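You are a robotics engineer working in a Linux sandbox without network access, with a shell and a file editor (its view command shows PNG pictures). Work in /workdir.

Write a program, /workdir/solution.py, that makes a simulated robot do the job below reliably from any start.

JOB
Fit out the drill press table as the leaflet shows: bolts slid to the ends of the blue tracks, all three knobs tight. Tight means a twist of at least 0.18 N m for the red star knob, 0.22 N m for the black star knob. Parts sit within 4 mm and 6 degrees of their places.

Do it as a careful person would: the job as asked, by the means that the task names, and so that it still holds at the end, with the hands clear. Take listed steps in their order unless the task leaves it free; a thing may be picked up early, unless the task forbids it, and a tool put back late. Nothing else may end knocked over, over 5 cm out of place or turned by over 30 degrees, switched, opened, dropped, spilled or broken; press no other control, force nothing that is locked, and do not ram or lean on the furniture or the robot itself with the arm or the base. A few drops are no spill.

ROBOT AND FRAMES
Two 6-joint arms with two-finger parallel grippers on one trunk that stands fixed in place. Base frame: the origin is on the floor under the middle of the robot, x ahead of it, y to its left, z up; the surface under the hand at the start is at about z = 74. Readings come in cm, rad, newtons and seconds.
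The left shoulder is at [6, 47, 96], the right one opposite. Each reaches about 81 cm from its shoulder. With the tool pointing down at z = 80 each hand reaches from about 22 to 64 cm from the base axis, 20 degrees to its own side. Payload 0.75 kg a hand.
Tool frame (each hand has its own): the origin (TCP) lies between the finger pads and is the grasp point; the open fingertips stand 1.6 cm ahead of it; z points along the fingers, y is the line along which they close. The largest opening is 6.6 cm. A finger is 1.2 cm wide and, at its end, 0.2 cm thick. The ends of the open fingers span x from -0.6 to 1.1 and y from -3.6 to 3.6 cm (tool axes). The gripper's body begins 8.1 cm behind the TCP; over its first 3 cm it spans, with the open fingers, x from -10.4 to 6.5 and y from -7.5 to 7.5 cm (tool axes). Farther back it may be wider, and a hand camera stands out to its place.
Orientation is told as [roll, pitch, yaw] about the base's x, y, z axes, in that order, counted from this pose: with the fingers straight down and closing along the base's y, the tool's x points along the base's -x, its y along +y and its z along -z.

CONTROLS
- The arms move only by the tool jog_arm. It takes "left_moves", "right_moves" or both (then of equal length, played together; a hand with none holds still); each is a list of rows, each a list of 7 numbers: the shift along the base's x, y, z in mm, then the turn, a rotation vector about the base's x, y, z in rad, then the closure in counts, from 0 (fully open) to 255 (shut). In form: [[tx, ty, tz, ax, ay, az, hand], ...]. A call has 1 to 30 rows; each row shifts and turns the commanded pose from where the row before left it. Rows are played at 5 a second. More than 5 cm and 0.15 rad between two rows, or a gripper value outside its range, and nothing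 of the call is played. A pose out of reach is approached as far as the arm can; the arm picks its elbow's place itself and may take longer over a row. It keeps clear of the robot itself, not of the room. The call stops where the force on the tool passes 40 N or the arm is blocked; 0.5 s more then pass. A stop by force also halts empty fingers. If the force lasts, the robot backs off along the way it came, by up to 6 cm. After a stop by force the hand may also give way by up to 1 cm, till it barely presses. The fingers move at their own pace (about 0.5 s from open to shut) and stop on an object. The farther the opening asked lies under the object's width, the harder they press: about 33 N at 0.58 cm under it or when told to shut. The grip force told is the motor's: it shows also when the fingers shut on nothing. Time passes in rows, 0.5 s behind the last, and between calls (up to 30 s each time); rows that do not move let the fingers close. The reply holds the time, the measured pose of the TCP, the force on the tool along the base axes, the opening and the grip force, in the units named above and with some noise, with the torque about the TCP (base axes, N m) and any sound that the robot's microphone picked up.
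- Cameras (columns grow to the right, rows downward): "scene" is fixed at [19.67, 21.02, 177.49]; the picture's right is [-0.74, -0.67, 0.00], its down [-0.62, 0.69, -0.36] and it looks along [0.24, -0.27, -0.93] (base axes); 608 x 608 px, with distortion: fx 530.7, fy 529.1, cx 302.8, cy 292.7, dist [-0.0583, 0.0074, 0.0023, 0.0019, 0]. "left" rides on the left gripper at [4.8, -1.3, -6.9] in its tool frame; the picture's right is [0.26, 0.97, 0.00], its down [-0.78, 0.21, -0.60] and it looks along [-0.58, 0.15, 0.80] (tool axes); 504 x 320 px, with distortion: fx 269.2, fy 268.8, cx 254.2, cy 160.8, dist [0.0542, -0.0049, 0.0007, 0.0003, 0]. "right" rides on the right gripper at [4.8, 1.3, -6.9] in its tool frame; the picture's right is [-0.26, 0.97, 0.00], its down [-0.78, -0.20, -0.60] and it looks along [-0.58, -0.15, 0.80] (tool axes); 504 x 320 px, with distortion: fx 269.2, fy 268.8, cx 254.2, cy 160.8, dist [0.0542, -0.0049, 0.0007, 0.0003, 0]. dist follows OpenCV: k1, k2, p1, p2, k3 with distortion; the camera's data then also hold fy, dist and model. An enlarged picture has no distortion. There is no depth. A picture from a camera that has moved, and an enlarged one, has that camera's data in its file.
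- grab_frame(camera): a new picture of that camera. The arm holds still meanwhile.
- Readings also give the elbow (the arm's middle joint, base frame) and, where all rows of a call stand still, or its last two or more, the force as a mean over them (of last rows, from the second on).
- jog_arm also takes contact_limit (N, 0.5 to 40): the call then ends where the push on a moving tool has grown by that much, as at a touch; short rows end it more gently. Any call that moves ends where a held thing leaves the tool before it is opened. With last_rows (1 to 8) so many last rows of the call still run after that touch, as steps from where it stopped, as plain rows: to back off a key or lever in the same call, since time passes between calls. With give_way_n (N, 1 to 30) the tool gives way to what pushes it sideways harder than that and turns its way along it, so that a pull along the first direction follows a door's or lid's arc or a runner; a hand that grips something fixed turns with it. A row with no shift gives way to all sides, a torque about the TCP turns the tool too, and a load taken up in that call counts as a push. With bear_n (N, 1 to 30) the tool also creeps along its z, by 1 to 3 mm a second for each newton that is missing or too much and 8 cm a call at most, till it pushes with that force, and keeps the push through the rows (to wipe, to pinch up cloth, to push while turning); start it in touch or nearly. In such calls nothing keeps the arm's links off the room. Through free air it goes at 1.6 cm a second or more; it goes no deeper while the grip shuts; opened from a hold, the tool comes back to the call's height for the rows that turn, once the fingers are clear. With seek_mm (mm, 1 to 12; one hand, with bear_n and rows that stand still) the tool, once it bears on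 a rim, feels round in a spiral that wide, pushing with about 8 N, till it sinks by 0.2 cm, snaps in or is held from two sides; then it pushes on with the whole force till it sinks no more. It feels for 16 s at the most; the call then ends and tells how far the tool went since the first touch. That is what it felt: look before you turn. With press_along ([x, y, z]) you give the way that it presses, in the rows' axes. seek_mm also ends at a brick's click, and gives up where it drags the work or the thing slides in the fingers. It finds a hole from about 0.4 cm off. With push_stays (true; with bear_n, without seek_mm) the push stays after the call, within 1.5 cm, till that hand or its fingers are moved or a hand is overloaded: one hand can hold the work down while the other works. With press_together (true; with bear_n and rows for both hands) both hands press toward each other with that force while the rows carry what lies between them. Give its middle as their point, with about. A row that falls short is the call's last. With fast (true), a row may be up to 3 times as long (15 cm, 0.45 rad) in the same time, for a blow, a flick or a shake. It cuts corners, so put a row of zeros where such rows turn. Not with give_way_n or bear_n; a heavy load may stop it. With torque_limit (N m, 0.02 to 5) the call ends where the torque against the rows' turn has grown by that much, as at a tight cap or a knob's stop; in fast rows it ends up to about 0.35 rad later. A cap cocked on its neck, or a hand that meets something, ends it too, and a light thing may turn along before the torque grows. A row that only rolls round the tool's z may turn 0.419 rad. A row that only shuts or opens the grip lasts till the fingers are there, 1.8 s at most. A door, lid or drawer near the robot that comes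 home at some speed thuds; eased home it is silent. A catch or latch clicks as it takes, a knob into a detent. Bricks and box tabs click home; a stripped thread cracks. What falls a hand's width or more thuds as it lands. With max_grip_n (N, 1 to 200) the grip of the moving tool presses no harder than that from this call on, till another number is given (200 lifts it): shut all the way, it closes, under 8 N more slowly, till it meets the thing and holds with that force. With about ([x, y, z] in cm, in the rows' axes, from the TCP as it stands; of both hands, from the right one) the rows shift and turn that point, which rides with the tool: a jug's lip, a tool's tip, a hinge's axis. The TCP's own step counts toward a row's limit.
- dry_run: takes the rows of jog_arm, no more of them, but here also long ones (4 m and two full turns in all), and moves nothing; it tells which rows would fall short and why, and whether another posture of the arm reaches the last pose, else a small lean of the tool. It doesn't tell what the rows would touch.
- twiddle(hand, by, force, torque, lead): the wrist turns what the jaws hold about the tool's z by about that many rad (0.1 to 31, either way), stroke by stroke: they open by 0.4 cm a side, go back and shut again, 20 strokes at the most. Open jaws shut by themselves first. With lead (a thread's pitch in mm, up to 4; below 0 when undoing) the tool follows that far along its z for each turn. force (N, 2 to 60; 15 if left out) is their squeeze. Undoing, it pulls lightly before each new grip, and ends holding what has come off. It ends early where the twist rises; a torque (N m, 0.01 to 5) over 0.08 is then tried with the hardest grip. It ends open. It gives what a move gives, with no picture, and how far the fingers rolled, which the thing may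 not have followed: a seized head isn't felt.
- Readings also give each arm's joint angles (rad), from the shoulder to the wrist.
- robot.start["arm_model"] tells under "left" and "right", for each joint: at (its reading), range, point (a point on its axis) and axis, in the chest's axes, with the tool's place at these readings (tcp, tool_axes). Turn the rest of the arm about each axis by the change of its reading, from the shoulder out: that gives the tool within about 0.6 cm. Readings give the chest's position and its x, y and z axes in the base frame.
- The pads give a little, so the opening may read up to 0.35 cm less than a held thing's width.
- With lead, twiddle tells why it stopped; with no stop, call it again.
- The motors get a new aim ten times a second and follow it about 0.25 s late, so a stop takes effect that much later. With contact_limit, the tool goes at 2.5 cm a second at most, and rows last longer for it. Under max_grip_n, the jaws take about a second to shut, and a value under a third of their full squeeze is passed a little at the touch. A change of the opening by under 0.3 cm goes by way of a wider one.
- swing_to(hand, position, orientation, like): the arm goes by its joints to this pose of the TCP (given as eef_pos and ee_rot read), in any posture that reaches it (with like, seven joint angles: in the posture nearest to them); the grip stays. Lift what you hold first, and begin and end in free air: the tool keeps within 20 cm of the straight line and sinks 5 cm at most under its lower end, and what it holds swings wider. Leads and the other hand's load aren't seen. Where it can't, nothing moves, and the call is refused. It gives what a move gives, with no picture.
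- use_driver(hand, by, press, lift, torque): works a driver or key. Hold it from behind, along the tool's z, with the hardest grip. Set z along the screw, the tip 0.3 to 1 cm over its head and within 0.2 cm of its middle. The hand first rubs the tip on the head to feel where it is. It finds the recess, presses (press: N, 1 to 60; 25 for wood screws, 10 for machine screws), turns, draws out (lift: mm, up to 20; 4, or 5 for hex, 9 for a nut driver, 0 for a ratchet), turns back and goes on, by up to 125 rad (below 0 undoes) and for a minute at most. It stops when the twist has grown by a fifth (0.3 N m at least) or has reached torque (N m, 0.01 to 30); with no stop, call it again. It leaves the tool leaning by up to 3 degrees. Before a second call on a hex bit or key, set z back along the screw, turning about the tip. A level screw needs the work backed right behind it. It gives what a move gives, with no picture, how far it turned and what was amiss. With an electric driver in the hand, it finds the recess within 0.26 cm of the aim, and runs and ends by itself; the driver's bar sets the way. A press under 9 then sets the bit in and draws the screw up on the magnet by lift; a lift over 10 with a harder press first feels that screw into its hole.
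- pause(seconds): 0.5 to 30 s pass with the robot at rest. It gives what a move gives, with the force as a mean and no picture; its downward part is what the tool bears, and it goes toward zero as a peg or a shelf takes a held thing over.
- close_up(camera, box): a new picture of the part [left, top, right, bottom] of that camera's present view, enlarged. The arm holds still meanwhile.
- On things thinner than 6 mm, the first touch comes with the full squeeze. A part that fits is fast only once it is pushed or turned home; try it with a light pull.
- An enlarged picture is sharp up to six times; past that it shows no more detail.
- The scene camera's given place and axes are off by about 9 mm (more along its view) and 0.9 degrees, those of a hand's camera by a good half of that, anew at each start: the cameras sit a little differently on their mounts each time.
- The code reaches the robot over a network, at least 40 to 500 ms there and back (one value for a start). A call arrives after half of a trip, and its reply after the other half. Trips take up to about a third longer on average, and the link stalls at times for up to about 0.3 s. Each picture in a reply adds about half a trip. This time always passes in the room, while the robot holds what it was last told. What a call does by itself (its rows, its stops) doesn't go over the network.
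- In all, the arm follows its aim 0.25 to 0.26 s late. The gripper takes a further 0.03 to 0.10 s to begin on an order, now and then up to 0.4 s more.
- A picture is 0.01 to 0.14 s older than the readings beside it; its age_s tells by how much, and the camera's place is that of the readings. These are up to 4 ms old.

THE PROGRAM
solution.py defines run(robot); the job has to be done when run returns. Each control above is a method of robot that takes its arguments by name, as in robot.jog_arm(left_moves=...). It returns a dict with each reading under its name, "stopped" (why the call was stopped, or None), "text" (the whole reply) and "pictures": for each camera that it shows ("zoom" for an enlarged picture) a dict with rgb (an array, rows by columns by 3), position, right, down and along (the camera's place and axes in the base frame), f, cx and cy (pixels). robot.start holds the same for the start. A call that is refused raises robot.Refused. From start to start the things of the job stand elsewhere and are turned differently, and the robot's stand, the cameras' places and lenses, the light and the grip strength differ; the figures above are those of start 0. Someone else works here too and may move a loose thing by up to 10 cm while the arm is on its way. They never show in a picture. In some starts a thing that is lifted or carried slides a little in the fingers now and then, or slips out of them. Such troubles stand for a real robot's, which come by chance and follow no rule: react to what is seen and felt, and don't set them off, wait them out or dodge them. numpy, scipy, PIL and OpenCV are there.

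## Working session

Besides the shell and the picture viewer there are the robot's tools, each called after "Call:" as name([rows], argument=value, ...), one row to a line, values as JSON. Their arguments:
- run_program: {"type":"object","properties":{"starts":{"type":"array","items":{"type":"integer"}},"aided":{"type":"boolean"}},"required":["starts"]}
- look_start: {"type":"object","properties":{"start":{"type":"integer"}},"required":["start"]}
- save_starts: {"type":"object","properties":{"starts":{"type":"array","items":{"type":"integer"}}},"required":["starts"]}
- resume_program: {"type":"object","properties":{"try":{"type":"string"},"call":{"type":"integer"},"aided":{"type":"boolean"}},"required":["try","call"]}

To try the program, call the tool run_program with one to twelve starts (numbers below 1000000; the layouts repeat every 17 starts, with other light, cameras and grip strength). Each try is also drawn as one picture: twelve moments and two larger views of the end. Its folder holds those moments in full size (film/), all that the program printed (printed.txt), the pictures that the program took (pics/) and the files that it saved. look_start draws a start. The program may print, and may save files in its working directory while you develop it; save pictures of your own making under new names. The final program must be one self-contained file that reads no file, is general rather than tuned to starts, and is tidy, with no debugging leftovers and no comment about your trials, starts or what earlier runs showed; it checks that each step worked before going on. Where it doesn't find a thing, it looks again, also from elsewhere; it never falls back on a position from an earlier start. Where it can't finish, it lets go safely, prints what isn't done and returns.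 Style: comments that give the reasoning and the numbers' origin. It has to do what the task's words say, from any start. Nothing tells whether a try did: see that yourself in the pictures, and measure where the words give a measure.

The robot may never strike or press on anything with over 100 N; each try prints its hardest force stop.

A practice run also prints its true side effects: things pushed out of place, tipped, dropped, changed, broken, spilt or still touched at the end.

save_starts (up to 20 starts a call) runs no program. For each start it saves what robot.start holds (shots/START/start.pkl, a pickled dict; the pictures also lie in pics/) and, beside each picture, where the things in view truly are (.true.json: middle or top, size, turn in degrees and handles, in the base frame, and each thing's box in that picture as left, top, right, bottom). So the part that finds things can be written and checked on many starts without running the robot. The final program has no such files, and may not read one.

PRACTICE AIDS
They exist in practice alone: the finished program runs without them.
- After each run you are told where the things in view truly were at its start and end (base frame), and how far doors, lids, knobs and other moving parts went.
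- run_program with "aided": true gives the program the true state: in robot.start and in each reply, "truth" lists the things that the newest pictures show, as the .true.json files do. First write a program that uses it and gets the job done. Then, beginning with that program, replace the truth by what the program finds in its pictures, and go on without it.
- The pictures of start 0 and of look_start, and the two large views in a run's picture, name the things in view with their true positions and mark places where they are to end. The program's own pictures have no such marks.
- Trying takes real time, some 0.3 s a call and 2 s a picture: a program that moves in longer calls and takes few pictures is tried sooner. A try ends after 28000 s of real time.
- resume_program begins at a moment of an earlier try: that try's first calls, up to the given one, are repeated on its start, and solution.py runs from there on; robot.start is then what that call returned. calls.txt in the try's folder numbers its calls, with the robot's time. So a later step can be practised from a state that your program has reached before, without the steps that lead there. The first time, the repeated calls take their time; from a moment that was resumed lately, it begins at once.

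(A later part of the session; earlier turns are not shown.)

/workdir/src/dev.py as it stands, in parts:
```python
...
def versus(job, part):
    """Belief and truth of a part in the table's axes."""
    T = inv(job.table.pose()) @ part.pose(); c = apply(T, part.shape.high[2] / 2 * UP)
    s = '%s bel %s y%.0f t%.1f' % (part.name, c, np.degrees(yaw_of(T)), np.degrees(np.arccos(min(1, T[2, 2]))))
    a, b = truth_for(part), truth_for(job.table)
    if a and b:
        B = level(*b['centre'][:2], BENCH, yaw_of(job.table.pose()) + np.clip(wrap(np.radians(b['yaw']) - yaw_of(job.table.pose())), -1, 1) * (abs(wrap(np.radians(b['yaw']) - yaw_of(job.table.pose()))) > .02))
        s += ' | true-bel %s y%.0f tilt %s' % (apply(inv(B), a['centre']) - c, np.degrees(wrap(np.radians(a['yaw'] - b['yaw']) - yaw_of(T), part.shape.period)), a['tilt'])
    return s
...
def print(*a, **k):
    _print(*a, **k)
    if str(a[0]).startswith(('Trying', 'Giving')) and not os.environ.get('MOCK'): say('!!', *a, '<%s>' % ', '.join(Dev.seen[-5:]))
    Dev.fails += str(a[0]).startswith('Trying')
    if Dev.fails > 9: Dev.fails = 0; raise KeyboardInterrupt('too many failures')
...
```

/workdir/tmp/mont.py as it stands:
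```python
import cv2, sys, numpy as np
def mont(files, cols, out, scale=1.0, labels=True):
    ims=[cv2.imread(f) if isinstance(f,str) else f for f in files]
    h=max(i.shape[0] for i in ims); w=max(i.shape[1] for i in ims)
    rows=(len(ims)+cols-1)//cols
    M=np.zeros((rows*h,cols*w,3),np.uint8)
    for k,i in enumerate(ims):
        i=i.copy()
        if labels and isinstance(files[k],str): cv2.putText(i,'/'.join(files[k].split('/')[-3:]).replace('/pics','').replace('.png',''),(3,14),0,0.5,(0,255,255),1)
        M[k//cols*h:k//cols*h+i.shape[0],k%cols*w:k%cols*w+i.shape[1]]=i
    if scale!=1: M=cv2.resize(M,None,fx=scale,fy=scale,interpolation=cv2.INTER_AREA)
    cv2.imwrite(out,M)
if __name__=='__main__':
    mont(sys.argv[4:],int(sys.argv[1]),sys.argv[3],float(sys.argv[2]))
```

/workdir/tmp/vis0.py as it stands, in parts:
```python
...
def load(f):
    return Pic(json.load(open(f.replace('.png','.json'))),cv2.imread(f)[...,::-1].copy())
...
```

Call:
run_program(starts=[73,75,83,72,81,68,69,71,74,80,90,100], aided=true)

```text
start 73: the program ran to its end; ended at 224 s after 131 calls; force stops 0; side effects: none; picture: runs/019_start73/film.png
truly, at the start (base frame, cm): drill press table middle [55.0, -4.1, 75.2], turned -94.0 degrees; square insert middle [50.4, 34.4, 74.7], turned -140.0 degrees; cherry fence middle [41.4, 18.0, 76.8], turned -8.0 degrees; stop block middle [60.4, 21.7, 75.9], turned -163.0 degrees; track bolt middle [46.6, -23.3, 77.2], turned -90.0 degrees; wide washer middle [46.7, -33.3, 76.3], turned -90.0 degrees; track bolt middle [46.7, -28.3, 77.2], turned -90.0 degrees; wide washer middle [46.7, -38.3, 76.3], turned -90.0 degrees; red star knob middle [36.0, -9.6, 75.1], turned -38.0 degrees; black star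 knob middle [38.1, -40.7, 75.1], turned 111.0 degrees; black star knob middle [44.9, -44.6, 75.1], turned 6.0 degrees; hardware board middle [46.7, -30.8, 75.1], turned -90.0 degrees
truly, at the end (base frame, cm): drill press table middle [55.0, -4.1, 75.2], turned -94.0 degrees; square insert middle [50.4, 34.4, 74.7], turned -140.0 degrees; cherry fence middle [41.4, 18.0, 76.8], turned -8.0 degrees; stop block middle [60.4, 21.7, 75.9], turned -163.0 degrees; track bolt middle [46.6, -23.3, 77.2], turned -90.0 degrees; wide washer middle [46.7, -33.3, 76.3], turned -90.0 degrees; wide washer middle [46.7, -38.3, 76.3], turned -90.0 degrees; red star knob middle [36.0, -9.6, 75.1], turned -38.0 degrees; black star knob middle [38.1, -40.7, 75.1], turned 111.0 degrees; black star knob middle [44.9, -44.6, 75.1], turned 6.0 degrees; oak tool handle middle [49.5, -90.6, 80.5], turned -90.0 degrees; maple tool handle middle [49.5, -96.2, 80.5], turned -90.0 degrees
Trying again: there is no place for the table where the hands reach all its seats.
Trying again: there is no place for the table where the hands reach all its seats.
Trying again: there is no place for the table where the hands reach all its seats.
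Trying again: there is no place for the table where the hands reach all its seats.
Trying again: there is no place for the table where the hands reach all its seats.
Trying again: there is no place for the table where the hands reach all its seats.
Trying again: there is no place for the table where the hands reach all its seats.
Giving up: there is no place for the table where the hands reach all its seats.
Not done: bolt, bolt, insert, fence, washer, washer, black knob, black knob, stop block, red knob
end; pictures 77 cpu 79 real 329

start 75: the program ran to its end; ended at 1671 s after 770 calls; force stops 1, the hardest at 40 N; side effects: none; picture: runs/019_start75/film.png
truly, at the start (base frame, cm): drill press table middle [53.5, 0.0, 75.2], turned -91.0 degrees; square insert middle [56.0, 41.4, 74.7], turned 128.0 degrees; cherry fence middle [46.3, 20.2, 76.8], turned -170.0 degrees; stop block middle [63.9, 32.2, 75.9], turned 177.0 degrees; track bolt middle [54.0, -21.5, 77.2], turned -72.0 degrees; wide washer middle [57.1, -31.0, 76.3], turned -72.0 degrees; track bolt middle [55.5, -26.2, 77.2], turned -72.0 degrees; wide washer middle [58.6, -35.7, 76.3], turned -72.0 degrees; red star knob middle [40.5, -17.9, 75.1], turned -91.0 degrees; black star knob middle [42.1, -35.0, 75.1], turned -133.0 degrees; black star knob middle [30.6, -30.0, 75.1], turned 142.0 degrees; hardware board middle [56.3, -28.6, 75.1], turned -72.0 degrees
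truly, at the end (base frame, cm): drill press table middle [35.9, -1.8, 75.2], turned -90.0 degrees; square insert middle [34.7, -1.8, 75.7], turned 0.0 degrees; cherry fence middle [42.2, -1.9, 79.2], turned -90.0 degrees; stop block middle [42.1, -4.3, 79.3], turned 90.0 degrees; wide washer middle [42.2, -11.4, 80.1], turned -53.0 degrees; red star knob middle [42.2, -4.4, 82.3], turned -116.0 degrees; black star knob middle [42.1, -11.3, 81.3], turned 172.0 degrees; black star knob middle [42.1, 7.7, 81.3], turned -179.0 degrees; oak tool handle middle [49.5, -85.6, 80.5], turned -90.0 degrees; maple tool handle middle [49.5, -91.2, 80.5], turned -90.0 degrees; ebony tool handle middle [49.5, -96.8, 80.5], turned -90.0 degrees; drying board middle [49.5, -94.0, 74.8], turned -90.0 degrees
Trying again: the fence is not where it was.
All parts are in place and the knobs are tight.
end; pictures 176 cpu 111 real 1602

start 83: the program ran to its end; ended at 1499 s after 770 calls; force stops 0; side effects: none; picture: runs/019_start83/film.png
truly, at the start (base frame, cm): drill press table middle [51.4, -2.2, 75.2], turned -47.0 degrees; square insert middle [33.9, 40.5, 74.7], turned -90.0 degrees; cherry fence middle [54.9, 22.5, 76.8], turned 167.0 degrees; stop block middle [48.4, 38.5, 75.9], turned 125.0 degrees; track bolt middle [57.7, -24.9, 77.2], turned -99.0 degrees; wide washer middle [56.2, -34.8, 76.3], turned -99.0 degrees; track bolt middle [57.0, -29.8, 77.2], turned -99.0 degrees; wide washer middle [55.5, -39.7, 76.3], turned -99.0 degrees; red star knob middle [44.5, -24.2, 75.1], turned 177.0 degrees; black star knob middle [65.8, -49.6, 75.1], turned -145.0 degrees; black star knob middle [47.1, -44.3, 75.1], turned 81.0 degrees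; hardware board middle [56.6, -32.3, 75.1], turned -99.0 degrees
truly, at the end (base frame, cm): drill press table middle [40.1, -11.3, 75.2], turned -51.0 degrees; square insert middle [39.1, -12.1, 75.7], turned -141.0 degrees; cherry fence middle [44.9, -7.3, 79.2], turned -51.0 degrees; stop block middle [46.5, -9.3, 79.3], turned -50.0 degrees; wide washer middle [50.9, -14.7, 80.1], turned -65.0 degrees; red star knob middle [46.5, -9.3, 82.3], turned 165.0 degrees; black star knob middle [50.9, -14.7, 81.3], turned -157.0 degrees; black star knob middle [38.9, 0.0, 81.3], turned 28.0 degrees; oak tool handle middle [49.5, -90.6, 80.5], turned -90.0 degrees; maple tool handle middle [49.5, -96.2, 80.5], turned -90.0 degrees
All parts are in place and the knobs are tight.
end; pictures 180 cpu 95 real 1584

start 72: the program ran to its end; ended at 1489 s after 729 calls; force stops 0; side effects: none; picture: runs/019_start72/film.png
truly, at the start (base frame, cm): drill press table middle [53.7, 12.9, 75.2], turned 99.0 degrees; square insert middle [39.8, 46.6, 74.7], turned -169.0 degrees; cherry fence middle [47.3, 33.9, 76.8], turned -7.0 degrees; stop block middle [56.2, 52.2, 75.9], turned -62.0 degrees; track bolt middle [51.0, -9.2, 77.2], turned -94.0 degrees; wide washer middle [50.3, -19.2, 76.3], turned -94.0 degrees; track bolt middle [50.6, -14.2, 77.2], turned -94.0 degrees; wide washer middle [49.9, -24.1, 76.3], turned -94.0 degrees; red star knob middle [62.1, -23.9, 75.1], turned 44.0 degrees; black star knob middle [31.5, -23.2, 75.1], turned -90.0 degrees; black star knob middle [35.7, -32.1, 75.1], turned 33.0 degrees; hardware board middle [50.4, -16.7, 75.1], turned -94.0 degrees
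truly, at the end (base frame, cm): drill press table middle [33.6, 5.4, 75.2], turned 98.0 degrees; square insert middle [34.7, 5.6, 75.7], turned 98.0 degrees; cherry fence middle [27.4, 4.5, 79.2], turned 99.0 degrees; stop block middle [26.9, 7.0, 79.3], turned -81.0 degrees; track bolt middle [26.0, 13.9, 78.4], turned -88.0 degrees; wide washer middle [28.8, -4.9, 80.1], turned -56.0 degrees; red star knob middle [27.0, 7.0, 82.3], turned -49.0 degrees; black star knob middle [26.0, 13.9, 81.3], turned -110.0 degrees; black star knob middle [28.8, -4.9, 81.3], turned 8.0 degrees; ebony tool handle middle [49.5, -86.8, 80.5], turned -90.0 degrees; drying board middle [49.5, -84.0, 74.8], turned -90.0 degrees; padauk tool handle middle [49.5, -92.4, 80.5], turned -90.0 degrees
All parts are in place and the knobs are tight.
end; pictures 167 cpu 96 real 1554

start 81: the program ran to its end; ended at 1734 s after 782 calls; force stops 0; side effects: none; picture: runs/019_start81/film.png
truly, at the start (base frame, cm): drill press table middle [48.1, 8.1, 75.2], turned 79.0 degrees; square insert middle [61.4, 31.3, 74.7], turned 7.0 degrees; cherry fence middle [47.9, 42.3, 76.8], turned -96.0 degrees; stop block middle [39.2, 39.7, 75.9], turned 155.0 degrees; track bolt middle [58.2, -16.2, 77.2], turned -102.0 degrees; wide washer middle [56.1, -26.0, 76.3], turned -102.0 degrees; track bolt middle [57.1, -21.1, 77.2], turned -102.0 degrees; wide washer middle [55.0, -30.9, 76.3], turned -102.0 degrees; red star knob middle [35.3, -20.0, 75.1], turned 20.0 degrees; black star knob middle [44.9, -29.6, 75.1], turned 30.0 degrees; black star knob middle [38.9, -43.0, 75.1], turned -178.0 degrees; hardware board middle [56.6, -23.6, 75.1], turned -102.0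 degrees
truly, at the end (base frame, cm): drill press table middle [38.3, -10.5, 75.2], turned 80.0 degrees; square insert middle [39.5, -10.7, 75.7], turned -10.0 degrees; cherry fence middle [32.1, -9.4, 79.2], turned 80.0 degrees; stop block middle [32.6, -7.0, 79.3], turned 81.0 degrees; track bolt middle [33.7, -0.1, 78.4], turned -105.0 degrees; wide washer middle [33.7, 0.0, 80.1], turned -113.0 degrees; wide washer middle [30.5, -18.8, 80.1], turned -73.0 degrees; red star knob middle [32.6, -6.9, 82.3], turned 55.0 degrees; black star knob middle [33.7, -0.1, 81.3], turned 17.0 degrees; black star knob middle [30.5, -18.9, 81.3], turned 170.0 degrees
Trying again: the fence has slid back.
All parts are in place and the knobs are tight.
end; pictures 175 cpu 106 real 1637

start 68: the program ran to its end; ended at 1446 s after 941 calls; force stops 0; side effects: none; picture: runs/019_start68/film.png
truly, at the start (base frame, cm): drill press table middle [50.6, 2.0, 75.2], turned 98.0 degrees; square insert middle [49.4, 42.8, 74.7], turned -101.0 degrees; cherry fence middle [52.8, 25.4, 76.8], turned 1.0 degrees; stop block middle [35.6, 36.5, 75.9], turned -108.0 degrees; track bolt middle [43.7, -24.2, 77.2], turned -73.0 degrees; wide washer middle [46.7, -33.7, 76.3], turned -73.0 degrees; track bolt middle [45.2, -28.9, 77.2], turned -73.0 degrees; wide washer middle [48.1, -38.5, 76.3], turned -73.0 degrees; red star knob middle [71.1, -31.0, 75.1], turned 85.0 degrees; black star knob middle [55.3, -27.5, 75.1], turned 0.0 degrees; black star knob middle [33.1, -37.7, 75.1], turned -88.0 degrees; hardware board middle [45.9, -31.3, 75.1], turned -73.0 degrees
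truly, at the end (base frame, cm): drill press table middle [33.5, -5.8, 75.2], turned 98.0 degrees; square insert middle [34.7, -5.6, 75.7], turned 99.0 degrees; cherry fence middle [27.3, -6.7, 79.2], turned 99.0 degrees; stop block middle [35.6, 36.5, 75.9], turned -108.0 degrees; wide washer middle [48.1, -38.5, 76.3], turned -73.0 degrees; red star knob middle [71.1, -31.0, 75.1], turned 85.0 degrees; black star knob middle [55.3, -27.5, 75.1], turned 0.0 degrees; black star knob middle [33.1, -37.7, 75.1], turned -88.0 degrees; oak tool handle middle [49.5, -85.6, 80.5], turned -90.0 degrees; maple tool handle middle [49.5, -91.2, 80.5], turned -90.0 degrees; ebony tool handle middle [49.5, -96.8, 80.5], turned -90.0 degrees
Trying again: the washer does not sit in its place.
Trying again: the washer is not where it was.
Trying again: the washer is not to be seen.
Trying again: the washer is not to be seen.
Trying again: the washer is not to be seen.
Trying again: the washer is not to be seen.
Trying again: the washer is not to be seen.
Giving up: the washer is not to be seen.
Not done: washer, washer, black knob, black knob, stop block, red knob
end; pictures 446 cpu 217 real 1162

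start 69: the program ran to its end; ended at 1495 s after 716 calls; force stops 0; side effects: none; picture: runs/019_start69/film.png
truly, at the start (base frame, cm): drill press table middle [45.1, 10.4, 75.2], turned 169.0 degrees; square insert middle [53.2, 28.5, 74.7], turned 107.0 degrees; cherry fence middle [38.7, 37.9, 76.8], turned -86.0 degrees; stop block middle [54.7, 37.3, 75.9], turned 148.0 degrees; track bolt middle [48.4, -19.2, 77.2], turned -88.0 degrees; wide washer middle [48.8, -29.2, 76.3], turned -88.0 degrees; track bolt middle [48.6, -24.2, 77.2], turned -88.0 degrees; wide washer middle [48.9, -34.2, 76.3], turned -88.0 degrees; red star knob middle [61.7, -34.3, 75.1], turned 94.0 degrees; black star knob middle [29.5, -15.7, 75.1], turned -152.0 degrees; black star knob middle [37.6, -17.5, 75.1], turned -134.0 degrees; hardware board middle [48.7, -26.7, 75.1], turned -88.0 degrees
truly, at the end (base frame, cm): drill press table middle [37.8, -4.6, 75.2], turned 174.0 degrees; square insert middle [37.8, -3.4, 75.7], turned 84.0 degrees; cherry fence middle [37.1, -10.8, 79.2], turned 174.0 degrees; stop block middle [34.6, -10.5, 79.3], turned -6.0 degrees; track bolt middle [27.6, -9.7, 78.4], turned -12.0 degrees; wide washer middle [27.6, -9.8, 80.1], turned -55.0 degrees; wide washer middle [46.5, -11.9, 80.1], turned -112.0 degrees; red star knob middle [34.6, -10.6, 82.3], turned 67.0 degrees; black star knob middle [27.6, -9.7, 81.3], turned -162.0 degrees; black star knob middle [46.5, -11.8, 81.3], turned 142.0 degrees; oak tool handle middle [49.5, -85.6, 80.5], turned -90.0 degrees; maple tool handle middle [49.5, -91.2, 80.5], turned -90.0 degrees
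All parts are in place and the knobs are tight.
end; pictures 166 cpu 97 real 1501

start 71: the program ran to its end; ended at 125 s after 78 calls; force stops 0; side effects: none; picture: runs/019_start71/film.png
truly, at the start (base frame, cm): drill press table middle [47.8, 10.3, 75.2], turned -109.0 degrees; square insert middle [36.5, 49.5, 74.7], turned 48.0 degrees; cherry fence middle [54.6, 34.8, 76.8], turned -165.0 degrees; stop block middle [51.7, 47.0, 75.9], turned 110.0 degrees; track bolt middle [52.5, -10.5, 77.2], turned -90.0 degrees; wide washer middle [52.5, -20.5, 76.3], turned -90.0 degrees; track bolt middle [52.5, -15.5, 77.2], turned -90.0 degrees; wide washer middle [52.5, -25.5, 76.3], turned -90.0 degrees; red star knob middle [43.5, -28.8, 75.1], turned -26.0 degrees; black star knob middle [69.5, -23.9, 75.1], turned 111.0 degrees; black star knob middle [31.0, -17.9, 75.1], turned -41.0 degrees; hardware board middle [52.5, -18.0, 75.1], turned -90.0 degrees
truly, at the end (base frame, cm): drill press table middle [47.8, 10.3, 75.2], turned -109.0 degrees; cherry fence middle [54.6, 34.8, 76.8], turned -165.0 degrees; stop block middle [51.7, 47.0, 75.9], turned 110.0 degrees; track bolt middle [52.5, -10.5, 77.2], turned -90.0 degrees; wide washer middle [52.5, -20.5, 76.3], turned -90.0 degrees; track bolt middle [52.5, -15.5, 77.2], turned -90.0 degrees; wide washer middle [52.5, -25.5, 76.3], turned -90.0 degrees; red star knob middle [43.5, -28.8, 75.1], turned -26.0 degrees; black star knob middle [69.5, -23.9, 75.1], turned 111.0 degrees; black star knob middle [31.0, -17.9, 75.1], turned -41.0 degrees; oak tool handle middle [49.5, -75.6, 80.5], turned -90.0 degrees; maple tool handle middle [49.5, -81.2, 80.5],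 turned -90.0 degrees; ebony tool handle middle [49.5, -86.8, 80.5], turned -90.0 degrees; drying board middle [49.5, -84.0, 74.8], turned -90.0 degrees; padauk tool handle middle [49.5, -92.4, 80.5], turned -90.0 degrees
Trying again: there is no place for the table where the hands reach all its seats.
Trying again: there is no place for the table where the hands reach all its seats.
Trying again: there is no place for the table where the hands reach all its seats.
Trying again: there is no place for the table where the hands reach all its seats.
Trying again: there is no place for the table where the hands reach all its seats.
Trying again: there is no place for the table where the hands reach all its seats.
Trying again: there is no place for the table where the hands reach all its seats.
Giving up: there is no place for the table where the hands reach all its seats.
Not done: bolt, bolt, insert, fence, washer, washer, black knob, black knob, stop block, red knob
end; pictures 33 cpu 32 real 184

start 74: the program ran to its end; ended at 1708 s after 789 calls; force stops 0; side effects: none; picture: runs/019_start74/film.png
truly, at the start (base frame, cm): drill press table middle [48.7, 13.2, 75.2], turned -171.0 degrees; square insert middle [26.5, 24.0, 74.7], turned 61.0 degrees; cherry fence middle [46.7, 32.4, 76.8], turned -174.0 degrees; stop block middle [40.2, 47.8, 75.9], turned 146.0 degrees; track bolt middle [56.6, -3.9, 77.2], turned -118.0 degrees; wide washer middle [52.0, -12.7, 76.3], turned -118.0 degrees; track bolt middle [54.3, -8.3, 77.2], turned -118.0 degrees; wide washer middle [49.7, -17.2, 76.3], turned -118.0 degrees; red star knob middle [26.7, -13.4, 75.1], turned 18.0 degrees; black star knob middle [31.8, -20.8, 75.1],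 turned -21.0 degrees; black star knob middle [46.4, -30.4, 75.1], turned -98.0 degrees; hardware board middle [53.2, -10.5, 75.1], turned -118.0 degrees; fence leaflet middle [76.1, 13.9, 87.3], turned -88.0 degrees
truly, at the end (base frame, cm): drill press table middle [35.1, 11.2, 75.2], turned -169.0 degrees; square insert middle [34.9, 12.4, 75.7], turned 11.0 degrees; cherry fence middle [36.2, 5.1, 79.2], turned -168.0 degrees; stop block middle [33.8, 4.6, 79.3], turned 11.0 degrees; wide washer middle [26.8, 3.3, 80.1], turned -43.0 degrees; red star knob middle [33.7, 4.6, 82.3], turned -14.0 degrees; black star knob middle [45.6, 7.0, 81.3], turned 30.0 degrees; black star knob middle [26.9, 3.3, 81.3], turned -79.0 degrees; oak tool handle middle [44.5, -70.6, 80.5], turned -90.0 degrees; maple tool handle middle [44.5, -76.2, 80.5], turned -90.0 degrees; ebony tool handle middle [44.5, -81.8, 80.5], turned -90.0 degrees; drying board middle [44.5, -79.0, 74.8], turned -90.0 degrees; padauk tool handle middle [44.5, -87.4, 80.5], turned -90.0 degrees
All parts are in place and the knobs are tight.
end; pictures 174 cpu 101 real 1637

start 80: the program ran to its end; ended at 1228 s after 659 calls; force stops 0; side effects: none; picture: runs/019_start80/film.png
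truly, at the start (base frame, cm): drill press table middle [51.6, -2.5, 75.2], turned 178.0 degrees; square insert middle [46.6, 21.3, 74.7], turned -99.0 degrees; cherry fence middle [62.1, 26.9, 76.8], turned 81.0 degrees; stop block middle [32.0, 23.7, 75.9], turned 47.0 degrees; track bolt middle [57.2, -20.6, 77.2], turned -64.0 degrees; wide washer middle [61.6, -29.7, 76.3], turned -64.0 degrees; track bolt middle [59.4, -25.1, 77.2], turned -64.0 degrees; wide washer middle [63.7, -34.2, 76.3], turned -64.0 degrees; red star knob middle [31.2, -22.9, 75.1], turned 175.0 degrees; black star knob middle [45.1, -43.3, 75.1], turned 93.0 degrees; black star knob middle [45.8, -23.2, 75.1], turned 176.0 degrees; hardware board middle [60.5, -27.4, 75.1], turned -64.0 degrees
truly, at the end (base frame, cm): drill press table middle [39.7, -7.3, 75.2], turned 179.0 degrees; square insert middle [39.7, -6.1, 75.7], turned 179.0 degrees; cherry fence middle [39.6, -13.5, 79.2], turned 178.0 degrees; stop block middle [32.0, 23.7, 75.9], turned 47.0 degrees; track bolt middle [30.0, -13.2, 78.4], turned -5.0 degrees; wide washer middle [30.0, -13.2, 80.1], turned -27.0 degrees; track bolt middle [49.0, -13.7, 78.3], turned -1.0 degrees; wide washer middle [49.0, -13.8, 80.1], turned -62.0 degrees; red star knob middle [31.2, -22.9, 75.1], turned 175.0 degrees; black star knob middle [47.2, -22.0, 75.1], turned 81.0 degrees; black star knob middle [30.0, -13.2, 81.3], turned 155.0 degrees; oak tool handle middle [49.5, -85.6, 80.5], turned -90.0 degrees; maple tool handle middle [49.5, -91.2, 80.5], turned -90.0 degrees
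Trying again: the fence is not where it was.
Trying again: the fence has slid back.
Trying again: the black knob is not where it was.
Trying again: the black knob is not to be made out in the hand.
Trying again: the black knob is not to be made out in the hand.
Trying again: the black knob is not to be made out in the hand.
Trying again: the black knob is not to be made out in the hand.
Trying again: the black knob is not to be made out in the hand.
Trying again: the black knob is not to be made out in the hand.
Giving up: the black knob is not to be made out in the hand.
Not done: black knob, stop block, red knob
end; pictures 177 cpu 156 real 1232

start 90: the program ran to its end; ended at 1716 s after 724 calls; force stops 3, the hardest at 40 N; side effects: none; picture: runs/019_start90/film.png
truly, at the start (base frame, cm): drill press table middle [55.0, -4.1, 75.2], turned -94.0 degrees; square insert middle [50.4, 34.4, 74.7], turned -140.0 degrees; cherry fence middle [41.4, 18.0, 76.8], turned -8.0 degrees; stop block middle [60.4, 21.7, 75.9], turned -163.0 degrees; track bolt middle [46.6, -23.3, 77.2], turned -90.0 degrees; wide washer middle [46.7, -33.3, 76.3], turned -90.0 degrees; track bolt middle [46.7, -28.3, 77.2], turned -90.0 degrees; wide washer middle [46.7, -38.3, 76.3], turned -90.0 degrees; red star knob middle [36.0, -9.6, 75.1], turned -38.0 degrees; black star knob middle [38.1, -40.7, 75.1], turned 111.0 degrees; black star knob middle [44.9, -44.6, 75.1], turned 6.0 degrees; hardware board middle [46.7, -30.8, 75.1], turned -90.0 degrees
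truly, at the end (base frame, cm): drill press table middle [37.6, -3.1, 75.2], turned -97.0 degrees; square insert middle [36.4, -2.9, 75.7], turned 83.0 degrees; cherry fence middle [43.7, -3.8, 79.2], turned -97.0 degrees; stop block middle [43.5, -6.2, 79.3], turned 83.0 degrees; wide washer middle [42.6, -13.2, 80.1], turned -55.0 degrees; red star knob middle [43.4, -6.3, 82.3], turned -63.0 degrees; black star knob middle [44.9, 5.6, 81.3], turned 110.0 degrees; black star knob middle [42.6, -13.2, 81.3], turned -7.0 degrees; oak tool handle middle [49.5, -90.6, 80.5], turned -90.0 degrees; maple tool handle middle [49.5, -96.2, 80.5], turned -90.0 degrees
All parts are in place and the knobs are tight.
end; pictures 162 cpu 109 real 1651

start 100: the program ran to its end; ended at 1593 s after 818 calls; force stops 0; side effects: none; picture: runs/019_start100/film.png
truly, at the start (base frame, cm): drill press table middle [51.4, -2.2, 75.2], turned -47.0 degrees; square insert middle [33.9, 40.5, 74.7], turned -90.0 degrees; cherry fence middle [54.9, 22.5, 76.8], turned 167.0 degrees; stop block middle [48.4, 38.5, 75.9], turned 125.0 degrees; track bolt middle [57.7, -24.9, 77.2], turned -99.0 degrees; wide washer middle [56.2, -34.8, 76.3], turned -99.0 degrees; track bolt middle [57.0, -29.8, 77.2], turned -99.0 degrees; wide washer middle [55.5, -39.7, 76.3], turned -99.0 degrees; red star knob middle [44.5, -24.2, 75.1], turned 177.0 degrees; black star knob middle [65.8, -49.6, 75.1], turned -145.0 degrees; black star knob middle [47.1, -44.3, 75.1], turned 81.0 degrees; hardware board middle [56.6, -32.3, 75.1], turned -99.0 degrees
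truly, at the end (base frame, cm): drill press table middle [40.2, -11.4, 75.2], turned -50.0 degrees; square insert middle [39.2, -12.2, 75.7], turned -139.0 degrees; cherry fence middle [45.0, -7.3, 79.2], turned -49.0 degrees; stop block middle [46.6, -9.2, 79.3], turned -49.0 degrees; wide washer middle [51.1, -14.6, 80.1], turned -72.0 degrees; red star knob middle [46.6, -9.2, 82.3], turned 168.0 degrees; black star knob middle [51.1, -14.6, 81.3], turned -140.0 degrees; black star knob middle [38.8, -0.1, 81.3], turned 40.0 degrees; oak tool handle middle [49.5, -90.6, 80.5], turned -90.0 degrees; maple tool handle middle [49.5, -96.2, 80.5], turned -90.0 degrees
Trying again: the red knob is not where it was.
All parts are in place and the knobs are tight.
end; pictures 197 cpu 128 real 1674
```

```bash
cd /workdir; cat tmp/tele.txt | cut -c1-220; for s in 73 71; do grep "survey" runs/019_start$s/trace.txt | cut -c1-250; done; echo; for s in 68 80; do echo == $s; grep -B6 -m4 '!!' runs/019_start$s/trace.txt | grep -v confirm| sed 's/  */ /g; s/\[ /[/g; s/true-bel //' | cut -c1-230; done
```

```text
0 HOOK18 lta31(35,-5) rbo31 lbo0 rbo0 rbo0 lin10 lfe10 rwa0 rwa0 rbl0 rbl0 lst0 rre31>B rre0 9s
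1 lta0(39,-2) rbo25 lbo10 rbo0>T lbo18 rbo31 lin10 lfe31 rwa0 rwa0 rbl0 rbl0 lst18 rre0 6s
2 lst0>B lbl0>B lta0(33,15) lbo18 lbo0 lbo25 lbo0 lin0 lfe0 lwa36 rwa0 lbl0 rbl18>T lbl0 lst0 rre0>B lre0 23s
3 lfe0>B lta0(37,9) rbo10>T lbo0 lbo0 rbo0 rbo0 lin0 lfe0 rwa0>T lwa10 rwa0 rbl36>B rbl0 rbl0>T lbl0 lst0 rre0>T lre0 15s
4 lta31(34,5) rbo10>T lbo10 lbo0 rbo18 rbo10 lin0 lfe0 rwa25 rwa0 rbl0>T lbl0 rbl0 lst0 rre10>T lre0 11s
5 rre0>B rta18(36,-4) rbo10 lbo0 rbo0 rbo0 lin10 lfe25 rwa18 rwa0 rbl0>T lbl0 rbl0 lst10>T rst0 rre0 10s
6 lin0>B lta0(35,12) rbo31>T lbo0 lbo0 rbo18>B lbo0 lbo0 lin0 lfe0 rwa31 rwa0 rbl0>B lbl0 rbl0 lst0 rre0>B lre0 26s
7 rre0>B rta18(37,-3) rbo10 lbo0 rbo0 rbo0 lin10 lfe25 rwa25 rwa0 rbl0 rbl0>T lbl0 lst11c>T rst0 rre0 16s
8 rbl0>B lta0(38,4) rbo25>T lbo0 lbo0 rbo36 rbo18 lin0 lfe0>B lfe0 rwa10 rwa0 rbl18>T lbl0 rbl0 lst0 rre0 90s
9 lin0>B rta25(39,7) rbo10>T lbo18 lbo10 rbo0 rbo0 lin0 lfe0 rwa0>T lwa10 rwa0 rbl0>T lbl0 rbl0 lst0 rre0>T lre0 64s
10 lfe0>B lre0>B lta18(37,12) lbo31 lbo0 rbo18 lbo10 lin0 lfe0 rwa0>T lwa10 rwa0 rbl18>T lbl0 rbl0 lst0 lre0 78s
11 lta18(41,-9) rbo25 rbo18 rbo0 rbo0 lin25 lfe18>T rfe0 rwa0 rwa0 rbl0 rbl0 lst10>T rst0 rre25>B rre0 68s
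12 lta25(40,-7) rbo10 rbo0 rbo31 rbo25 lin18 lfe11c>T rfe0 rwa10 rwa10 rbl0 rbl0 lst0>T rst0 rre0 22s
13 rre0>B HOOK10 lta25(40,0) rta18(37,-9) rbo18 rbo18 rbo10 rbo0 lin10>T rin0 lfe18 rwa0 rwa0 rbl0 rbl0 lst10 rre0 84s
14 rbl0>B rre0>B lta0(38,-7) rbo31 rbo18 rbo10 rbo0 lin18 lfe18>T rfe0 rwa0 rwa0 rbl0 rbl0 lst0>T rst0 rre0 25s
15 rre0>B rta0(41,-13) rbo0 rbo0 rbo0 rbo0 lin10>T rin0 lfe25>T rfe0 rwa0 rwa0 rbl10>B rbl0 rbl0 lst0>B rst10 rre0 29s
16 rbl0>B lta18(40,-11) rbo10 rbo0 rbo25 rbo18 lin0>T rin0 lfe10>T rfe0 rwa10 rwa10 rbl0 rbl0 lst0>T rst0 rre0 19s
[113 t186] survey tab 0.5/-1 har 0.4/-0 fen 0.3/-0 ins 0.5/-1 sto 0.5/-0 bla 0.4/-0 bla 0.5/-1 red 0.2/-0 leaf False off [ -2   4  -8  -5 -18 -11] [ -4   4  -3 -20  19  16] <inser -1.00, stop  -1.00, black -1.00, black 0.91, red k -1.00>
[60 t88] survey tab 0.7/0 har 0.6/0 fen 0.7/-0 sto 0.7/-0 bla 0.6/0 bla 0.6/-1 red 0.6/0 leaf True off [ 10 -12   3 -35 -47 -72] [-13   3  -3  32 -36  42] <fence -1.00, stop  -1.00, black 0.89, black -1.00, red k -1.00>

== 68
[247 t462] push_home fence short 0.06 <>
[260 t491] grasp right washer True gap 2.24 lean 0 miss [-0.04 -0.01 0.17] <hardw 0.95, washe 1.00, hardw 0.94, washe 0.97, washe 0.96>
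[264 t498] watch miss [0.08 -0.27 4.98] [-0. 0. 0.] hand [0.04 -0. -0.15] F [-7. -17. 1.] [-0.08 0.06 0.05] y0 tilt 1 <washe 0.92, table 0.99, fence 0.95, bolt -1.00>
[267 t504] watch miss [0.09 -0.02 1.64] [1. -0. 0.] hand [0.03 -0.01 -0.15] F [-0. -3. 5.] [-0.06 0.03 0.1 ] y-0 tilt 1 <washe 0.98, table 0.96, fence 0.88, bolt -1.00>
[269 t507] watch miss [0.21 -0.04 0.95] [-0. -0. 0.] hand [0.03 -0.01 -0.16] F [3. 7. 9.] [-0.04 0.1 0.08] y1 tilt 0 <washe 0.98, table 1.00, fence 0.78, bolt 0.89>
[276 t515] inspect False [-0.18 0.23 1.31] washer bel [9.39 6.47 7.37] y-128 t23.5 | [0.41 -0.21 -0.57] y-2 tilt 39 <bolt -1.00, table 0.99, fence 1.00, bolt 0.42, washe 0.52 0.80>
[276 t515] !! Trying again: the washer does not sit in its place. <>
[276 t515] recover doubted []
[289 t540] grasp right washer False gap 3.77 lean 7 miss [0.04 -0.02 0.03] <washe 0.62 0.71, table 1.00, fence 0.82, bolt 0.39 0.27, washe 0.68 0.74>
[293 t544] !! Trying again: the washer is not where it was. <table 0.99, fence 0.99, bolt -1.00, washe 0.35 0.35>
--
[400 t695] !! Trying again: the washer is not to be seen. <hardw 1.00, stop -1.00, black -1.00, black -1.00, red k -1.00>
--
[509 t848] !! Trying again: the washer is not to be seen. <hardw 1.00, stop -1.00, black -1.00, black -1.00, red k -1.00>
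== 80
[192 t338] set_aside insert bel [12.08 -6.7 3.1 ] y180 t0.0 | [-0.15 -0.04 0. ] y0 tilt 0 <>
[205 t368] grasp right insert True gap 5.50 lean 0 miss [0.02 -0. 0.05] <table 0.87, inser 0.75 0.76, table 0.75 0.72, inser 0.92, inser 0.93>
[209 t373] watch miss [-0.13 0.02 5.39] [0. 1. 0.] hand [-0. -0.02 -0.05] F [4. 6. 4.] [-0.07 -0.02 0.11] y1 tilt 1 <inser 0.98, table 0.61 0.61>
[212 t379] watch miss [-0.16 -0.11 2.08] [-0. 0. -0.] hand [-0. -0.02 -0.04] F [4. 4. 5.] [-0.04 0. 0.12] y0 tilt 0 <inser 0.82, table 0.76 0.74>
[214 t383] watch miss [0. -0.01 0.98] [0. 0. -0.] hand [0. -0.01 -0.04] F [0. -0. 4.] [0. 0.01 0.12] y0 tilt 1 <inser 0.96, table 0.79>
[221 t390] inspect True [0.12 -0.01 0.02] insert bel [0.12 -1.21 1.72] y-180 t0.5 | [-0.11 -0.09 -0.02] y-0 tilt 0 <table 0.74 0.74, table 0.67, inser 0.97>
[228 t409] !! Trying again: the fence is not where it was. <fence 0.01 0.02>
--
[388 t706] watch miss [0.07 0.09 0.6 ] [4. -1. 0.] hand [-0. -0. -0.11] F [0. -1. -19.] [-0.03 -0.14 0.17] y2 tilt 1 <black 0.63 0.68 0.64 0.64, table 0.42 0.33, fence 0.93, bolt -1.00>
[398 t727] regrip short 0.05 [0.06 -0.18 0.45] off [0.08 0. -0.09] [0.1 -0.05 0.11] y4 tilt 2 <table 0.93, fence 0.96, bolt -1.00, black 0.74 0.76>
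[408 t753] regrip short 0.03 [0.08 -0.2 0.36] off [-0.08 0. 0.04] [-0.03 -0.13 0.11] y5 tilt 1 <table 0.91, fence 0.99, bolt -1.00, black 0.76 0.75>
[419 t784] regrip short 0.11 [0.02 -0.12 0.29] off [-0.11 0. 0.01] [0.03 -0.23 0.08] y1 tilt 1 <table 0.92, fence 0.97, bolt -1.00, black 0.78 0.78>
[430 t815] regrip short 0.28 [0.07 -0.25 0.18] off [-0.1 0. 0.05] [0.07 -0.12 0.09] y4 tilt 2 <table 0.94, fence 0.98, bolt -1.00, black 0.75 0.78>
[439 t840] regrip short 0.47 [-0.01 -0.13 0.1 ] off [-0.08 0. -0.04] [0.05 -0.14 0.08] y2 tilt 1 <table 0.97, fence 0.99, bolt -1.00, black 0.81>
[439 t840] !! Trying again: the fence has slid back. <>
--
[511 t981] tighten q6 -0.624 tw 0.43 gap 3.55
[512 t982] tighten q6 -0.599 tw 0.46 gap 3.55
[513 t984] tighten q6 -0.583 tw 0.42 gap 3.55
[520 t990] inspect True [-0. -0.07 -0.08] black knob bel [9.56 6.04 7.16] y156 t0.6 | [0.08 -0.04 0.14] y-0 tilt 0 <bolt -1.00, table 0.80, fence 0.76, bolt -1.00, black 0.86>
[529 t1006] grasp right black knob True gap 3.55 lean 0 miss [-0.03 -0.03 0.1 ] <black 1.00, black 0.93, black 0.81>
 #530 jog_arm stopped in row 6 (right hand): the held thing left the tool; the commanded pose is now the measured one
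[530 t1008] !! Trying again: the black knob is not where it was. <>
--
[538 t1020] recognise black knob False <black 0.13 0.49, black 0.15 0.51>
[547 t1036] recognise black knob False <black 0.03 0.08, table 0.99, fence 1.00, bolt -1.00, black 0.04 0.04>
[552 t1045] relocate black knob bel [-7.74 37.25 1.08] y-149 t0.0 | [-0.06 0.35 0.02] y0 tilt 180 <table 0.59, hardw 1.00, stop 0.81, red k 0.47>
[561 t1061] grasp right black knob True gap 3.55 lean 1 miss [-0.02 -0.01 0.08] <black 0.60 0.97, black 0.47 0.49, black 0.50>
[565 t1068] !! Trying again: the black knob is not to be made out in the hand. <black 0.34 0.50 0.47 0.53 0.41>
```

```bash
cd /workdir && for s in 73 71; do grep "confirm" runs/019_start$s/trace.txt | cut -c1-100 | head -40; done; python3 tmp/mont.py 2 1 tmp/m.jpg $(ls runs/019_start73/pics/*scene.png | sed -n 2p) $(ls runs/019_start71/pics/*scene.png | sed -n 2p)
```

```text
   confirm leaflet [89.  41.5] -1.00 0.23 0.00
   confirm leaflet [91.  44.5] -1.00 0.17 0.00
   confirm leaflet [81. 31.] -1.00 0.46 0.00
   confirm leaflet [86.  46.5] 0.23 0.10 0.00
   confirm table [54.5 -8. ] 0.28 0.23 0.00
   confirm table [61.5 -3. ] 0.15 0.19 0.00
   confirm table [56.5 -5. ] 0.19 0.29 0.00
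   confirm table [ 52.5 -11.5] 0.15 0.17 0.00
   confirm hardware board [54.  58.5] 0.45 0.64 0.00
   confirm hardware board [58. 56.] 0.51 0.53 0.84
   confirm hardware board [52.5 65.5] -1.00 -1.00 0.00
   confirm hardware board [51.5 61. ] -1.00 0.35 0.00
   confirm fence [ 66. -21.] 0.02 0.00 0.03 0.00 0.00
   confirm fence [83.5 -5.5] 0.02 0.01 0.09 0.01 0.00
   confirm fence [ 80.  -12.5] -1.00 0.01 -1.00 0.01 0.00
   confirm fence [ 67.5 -25. ] 0.02 -1.00 0.02 -1.00 0.00
   confirm insert [59. 70.] -1.00 0.00
   confirm insert [ 71.  -13.5] -1.00 0.00
   confirm insert [ 69.5 -29.5] -1.00 0.00
   confirm insert [48. 17.] -1.00 0.00
   confirm stop block [87.5  2.5] -1.00 0.00
   confirm stop block [85.   1.5] -1.00 0.00
   confirm stop block [55. 69.] -1.00 0.00
   confirm stop block [ 73.  -22.5] -1.00 0.00
   confirm black knob [61.5 30. ] 0.08 0.00
   confirm black knob [52.5 22. ] 0.23 0.00
   confirm black knob [ 42.5 -11. ] -1.00 0.00
   confirm black knob [13.5 62. ] 0.17 0.00
   confirm black knob [61.5 30. ] 0.13 0.00
   confirm black knob [52.5 22. ] 0.26 0.00
   confirm black knob [ 42.5 -11. ] -1.00 0.00
   confirm black knob [13.5 62. ] 0.18 0.00
   confirm red knob [59.5 73.5] -1.00 0.00
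   confirm red knob [88.5  4. ] -1.00 0.00
   confirm red knob [87.   1.5] -1.00 0.00
   confirm red knob [ 75.5 -22.5] -1.00 0.00
   confirm table [54.  -2.5] 0.90 0.47 1.80
   confirm hardware board [ 43.91 -36.74] 0.10 0.15 0.00
   confirm hardware board [ 36.75 -19.19] 0.14 0.07 0.00
   confirm hardware board [ 32.34 -22.73] 0.03 0.05 0.00
   confirm leaflet [75.5 -9.5] -1.00 0.08 0.00
   confirm leaflet [69.5 16.5] 0.82 0.41 1.19
   confirm leaflet [69.5 19. ] 0.42 0.29 0.78
   confirm leaflet [69.  24.5] 0.29 0.16 0.00
   confirm table [47. 10.] 0.44 0.69 1.45
   confirm hardware board [ 51.25 -19.92] 0.55 0.98 1.62
   confirm fence [55.61 34.67] 0.70 0.93 0.52 0.01 1.37
   confirm fence [69.75 39.8 ] 0.26 0.01 0.30 0.01 0.00
   confirm fence [67.71 44.87] 0.11 0.00 0.13 0.01 0.00
   confirm fence [ 40.05 -23.61] 0.14 0.01 0.12 0.13 0.00
   confirm insert [52.93 44.45] 0.31 0.00
   confirm insert [ 20.2  -45.89] 0.41 0.00
   confirm stop block [50.9  46.48] 0.93 1.72
   confirm black knob [ 29.21 -18.47] 0.70 1.37
   confirm black knob [ 67.8  -24.65] 0.82 1.58
   confirm black knob [ 29.2  -18.58] 0.69 1.35
   confirm black knob [ 47.19 -70.81] 0.24 0.00
   confirm black knob [ 37.   -73.05] 0.25 0.00
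   confirm red knob [ 41.39 -28.72] 0.79 1.69
   confirm insert [63.49 37.45] 0.26 0.00
   confirm insert [60.  -4.5] 0.02 0.00
   confirm insert [61.5 -1. ] 0.04 0.00
   confirm insert [33.5 22.5] 0.09 0.00
   confirm insert [34. 31.] 0.02 0.00
   confirm insert [60.5 -5. ] 0.01 0.00
   confirm insert [64.5  9. ] 0.05 0.00
   confirm insert [ 62.5 -21.5] 0.05 0.00
   confirm insert [ 60.5 -18. ] 0.02 0.00
   confirm insert [49.5 32.5] 0.44 0.99
   confirm insert [65.  36.5] 0.27 0.00
```

View /workdir/tmp/m.jpg

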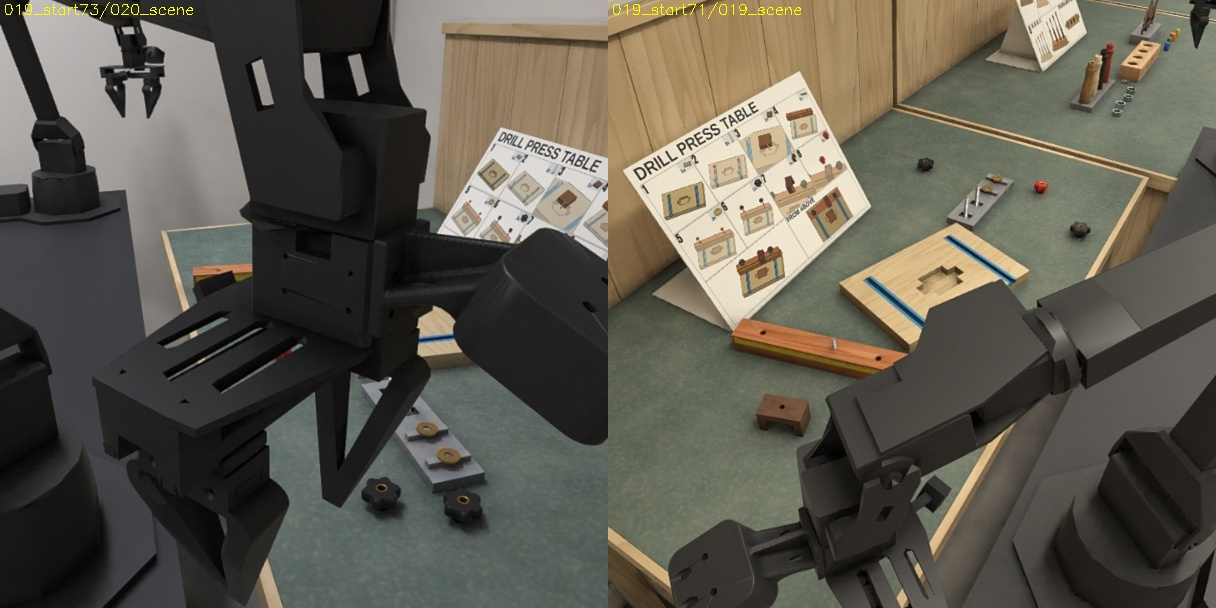

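Call:
save_starts(starts=[200,201,202,203,204,205,206,207,208,209,210,211,212,213,214,215,216,217,218,219])

```text
shots/200: start.pkl, pics/000_scene.true.json, pics/000_right.true.json, pics/000_left.true.json
shots/201: start.pkl, pics/000_scene.true.json, pics/000_right.true.json, pics/000_left.true.json
shots/202: start.pkl, pics/000_scene.true.json, pics/000_right.true.json, pics/000_left.true.json
shots/203: start.pkl, pics/000_scene.true.json, pics/000_right.true.json, pics/000_left.true.json
shots/204: start.pkl, pics/000_scene.true.json, pics/000_right.true.json, pics/000_left.true.json
shots/205: start.pkl, pics/000_scene.true.json, pics/000_right.true.json, pics/000_left.true.json
shots/206: start.pkl, pics/000_scene.true.json, pics/000_right.true.json, pics/000_left.true.json
shots/207: start.pkl, pics/000_scene.true.json, pics/000_right.true.json, pics/000_left.true.json
shots/208: start.pkl, pics/000_scene.true.json, pics/000_right.true.json, pics/000_left.true.json
shots/209: start.pkl, pics/000_scene.true.json, pics/000_right.true.json, pics/000_left.true.json
shots/210: start.pkl, pics/000_scene.true.json, pics/000_right.true.json, pics/000_left.true.json
shots/211: start.pkl, pics/000_scene.true.json, pics/000_right.true.json, pics/000_left.true.json
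shots/212: start.pkl, pics/000_scene.true.json, pics/000_right.true.json, pics/000_left.true.json
shots/213: start.pkl, pics/000_scene.true.json, pics/000_right.true.json, pics/000_left.true.json
shots/214: start.pkl, pics/000_scene.true.json, pics/000_right.true.json, pics/000_left.true.json
shots/215: start.pkl, pics/000_scene.true.json, pics/000_right.true.json, pics/000_left.true.json
shots/216: start.pkl, pics/000_scene.true.json, pics/000_right.true.json, pics/000_left.true.json
shots/217: start.pkl, pics/000_scene.true.json, pics/000_right.true.json, pics/000_left.true.json
shots/218: start.pkl, pics/000_scene.true.json, pics/000_right.true.json, pics/000_left.true.json
shots/219: start.pkl, pics/000_scene.true.json, pics/000_right.true.json, pics/000_left.true.json
```

Call:
save_starts(starts=[220,221,222,223,224,225,226,227,228,229,230,231,232,233,234,235,236,237,238,239])

```text
shots/220: start.pkl, pics/000_scene.true.json, pics/000_right.true.json, pics/000_left.true.json
shots/221: start.pkl, pics/000_scene.true.json, pics/000_right.true.json, pics/000_left.true.json
shots/222: start.pkl, pics/000_scene.true.json, pics/000_right.true.json, pics/000_left.true.json
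shots/223: start.pkl, pics/000_scene.true.json, pics/000_right.true.json, pics/000_left.true.json
shots/224: start.pkl, pics/000_scene.true.json, pics/000_right.true.json, pics/000_left.true.json
shots/225: start.pkl, pics/000_scene.true.json, pics/000_right.true.json, pics/000_left.true.json
shots/226: start.pkl, pics/000_scene.true.json, pics/000_right.true.json, pics/000_left.true.json
shots/227: start.pkl, pics/000_scene.true.json, pics/000_right.true.json, pics/000_left.true.json
shots/228: start.pkl, pics/000_scene.true.json, pics/000_right.true.json, pics/000_left.true.json
shots/229: start.pkl, pics/000_scene.true.json, pics/000_right.true.json, pics/000_left.true.json
shots/230: start.pkl, pics/000_scene.true.json, pics/000_right.true.json, pics/000_left.true.json
shots/231: start.pkl, pics/000_scene.true.json, pics/000_right.true.json, pics/000_left.true.json
shots/232: start.pkl, pics/000_scene.true.json, pics/000_right.true.json, pics/000_left.true.json
shots/233: start.pkl, pics/000_scene.true.json, pics/000_right.true.json, pics/000_left.true.json
shots/234: start.pkl, pics/000_scene.true.json, pics/000_right.true.json, pics/000_left.true.json
shots/235: start.pkl, pics/000_scene.true.json, pics/000_right.true.json, pics/000_left.true.json
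shots/236: start.pkl, pics/000_scene.true.json, pics/000_right.true.json, pics/000_left.true.json
shots/237: start.pkl, pics/000_scene.true.json, pics/000_right.true.json, pics/000_left.true.json
shots/238: start.pkl, pics/000_scene.true.json, pics/000_right.true.json, pics/000_left.true.json
shots/239: start.pkl, pics/000_scene.true.json, pics/000_right.true.json, pics/000_left.true.json
```

```bash
cd /workdir; python3 - <<'E'
import json,glob,numpy as np
rows=[]
for f in glob.glob('shots/*/pics/000_scene.json')+glob.glob('runs/01[89]*/pics/000_scene.json'):
    d=json.load(open(f)); p=np.array(d['position']); a=np.array(d['along']); hit=p+a*(74-p[2])/a[2]
    rows.append((p[2],'%s %s f%.0f'%(f.split('/')[1].split('start')[-1],np.rint(p).astype(int).tolist(),d['f'])))
print('; '.join(r[1] for r in sorted(rows)))
E
```

```text
212 [9, -80, 109] f678; 73 [18, -87, 119] f639; 215 [15, -71, 136] f694; 213 [41, -77, 139] f555; 1 [23, -72, 142] f629; 208 [11, 79, 143] f615; 71 [11, 81, 144] f600; 219 [18, 70, 152] f567; 227 [23, -57, 154] f649; 60 [38, -63, 157] f568; 8 [30, -57, 162] f564; 15 [22, -69, 163] f655; 69 [24, -53, 164] f550; 216 [-11, -69, 174] f786; 232 [17, -1, 176] f600; 225 [10, 20, 177] f551; 238 [17, 20, 177] f550; 68 [20, 23, 177] f524; 0 [20, 21, 177] f531; 228 [19, 26, 178] f610; 226 [15, -12, 178] f602; 11 [27, -1, 179] f613; 221 [18, 4, 179] f549; 209 [26, 15, 179] f636; 201 [28, 23, 179] f629; 204 [22, 12, 179] f552; 218 [23, 6, 180] f607; 74 [21, 32, 180] f534; 14 [24, 2, 180] f600; 4 [23, 27, 180] f590; 211 [22, 19, 180] f593; 80 [12, 14, 181] f546; 55 [22, 1, 181] f573; 90 [26, 3, 181] f618; 5 [25, -8, 181] f595; 230 [23, -3, 182] f563; 12 [18, 15, 182] f535; 229 [-4, -75, 182] f786; 222 [10, 22, 182] f595; 7 [26, 9, 182] f591; 205 [11, 23, 182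] f608; 3 [25, 25, 182] f506; 75 [26, 2, 182] f612; 210 [22, 2, 182] f561; 10 [20, 29, 183] f635; 6 [23, 4, 183] f553; 224 [26, 21, 183] f510; 16 [17, -8, 184] f561; 220 [26, -20, 184] f655; 233 [23, 4, 184] f585; 231 [22, 16, 185] f579; 236 [14, -11, 186] f583; 200 [23, -12, 186] f583; 64 [18, 9, 187] f520; 217 [19, 9, 187] f529; 100 [24, 12, 187] f608; 83 [25, 3, 189] f618; 239 [-16, 67, 194] f786; 206 [15, 26, 194] f494; 53 [17, 27, 195] f548; 59 [12, -67, 195] f762; 207 [9, -14, 197] f703; 56 [-1, -30, 207] f786; 235 [0, 23, 207] f773; 65 [2, 21, 208] f772; 62 [7, 0, 209] f786; 214 [7, 49, 211] f786; 9 [-56, -150, 212] f786; 237 [4, 35, 213] f786; 61 [1, 38, 213] f786; 72 [12, 31, 213] f759; 58 [8, -1, 214] f786; 81 [12, -37, 214] f750; 67 [7, 26, 216] f786; 203 [8, -18, 216] f782; 234 [3, -10, 218] f720; 13 [9, -8, 220] f722; 66 [11, 16, 220] f786; 223 [-12, -5, 221] f769; 202 [10, 6, 221] f764; 2 [3, 45, 226] f707
```

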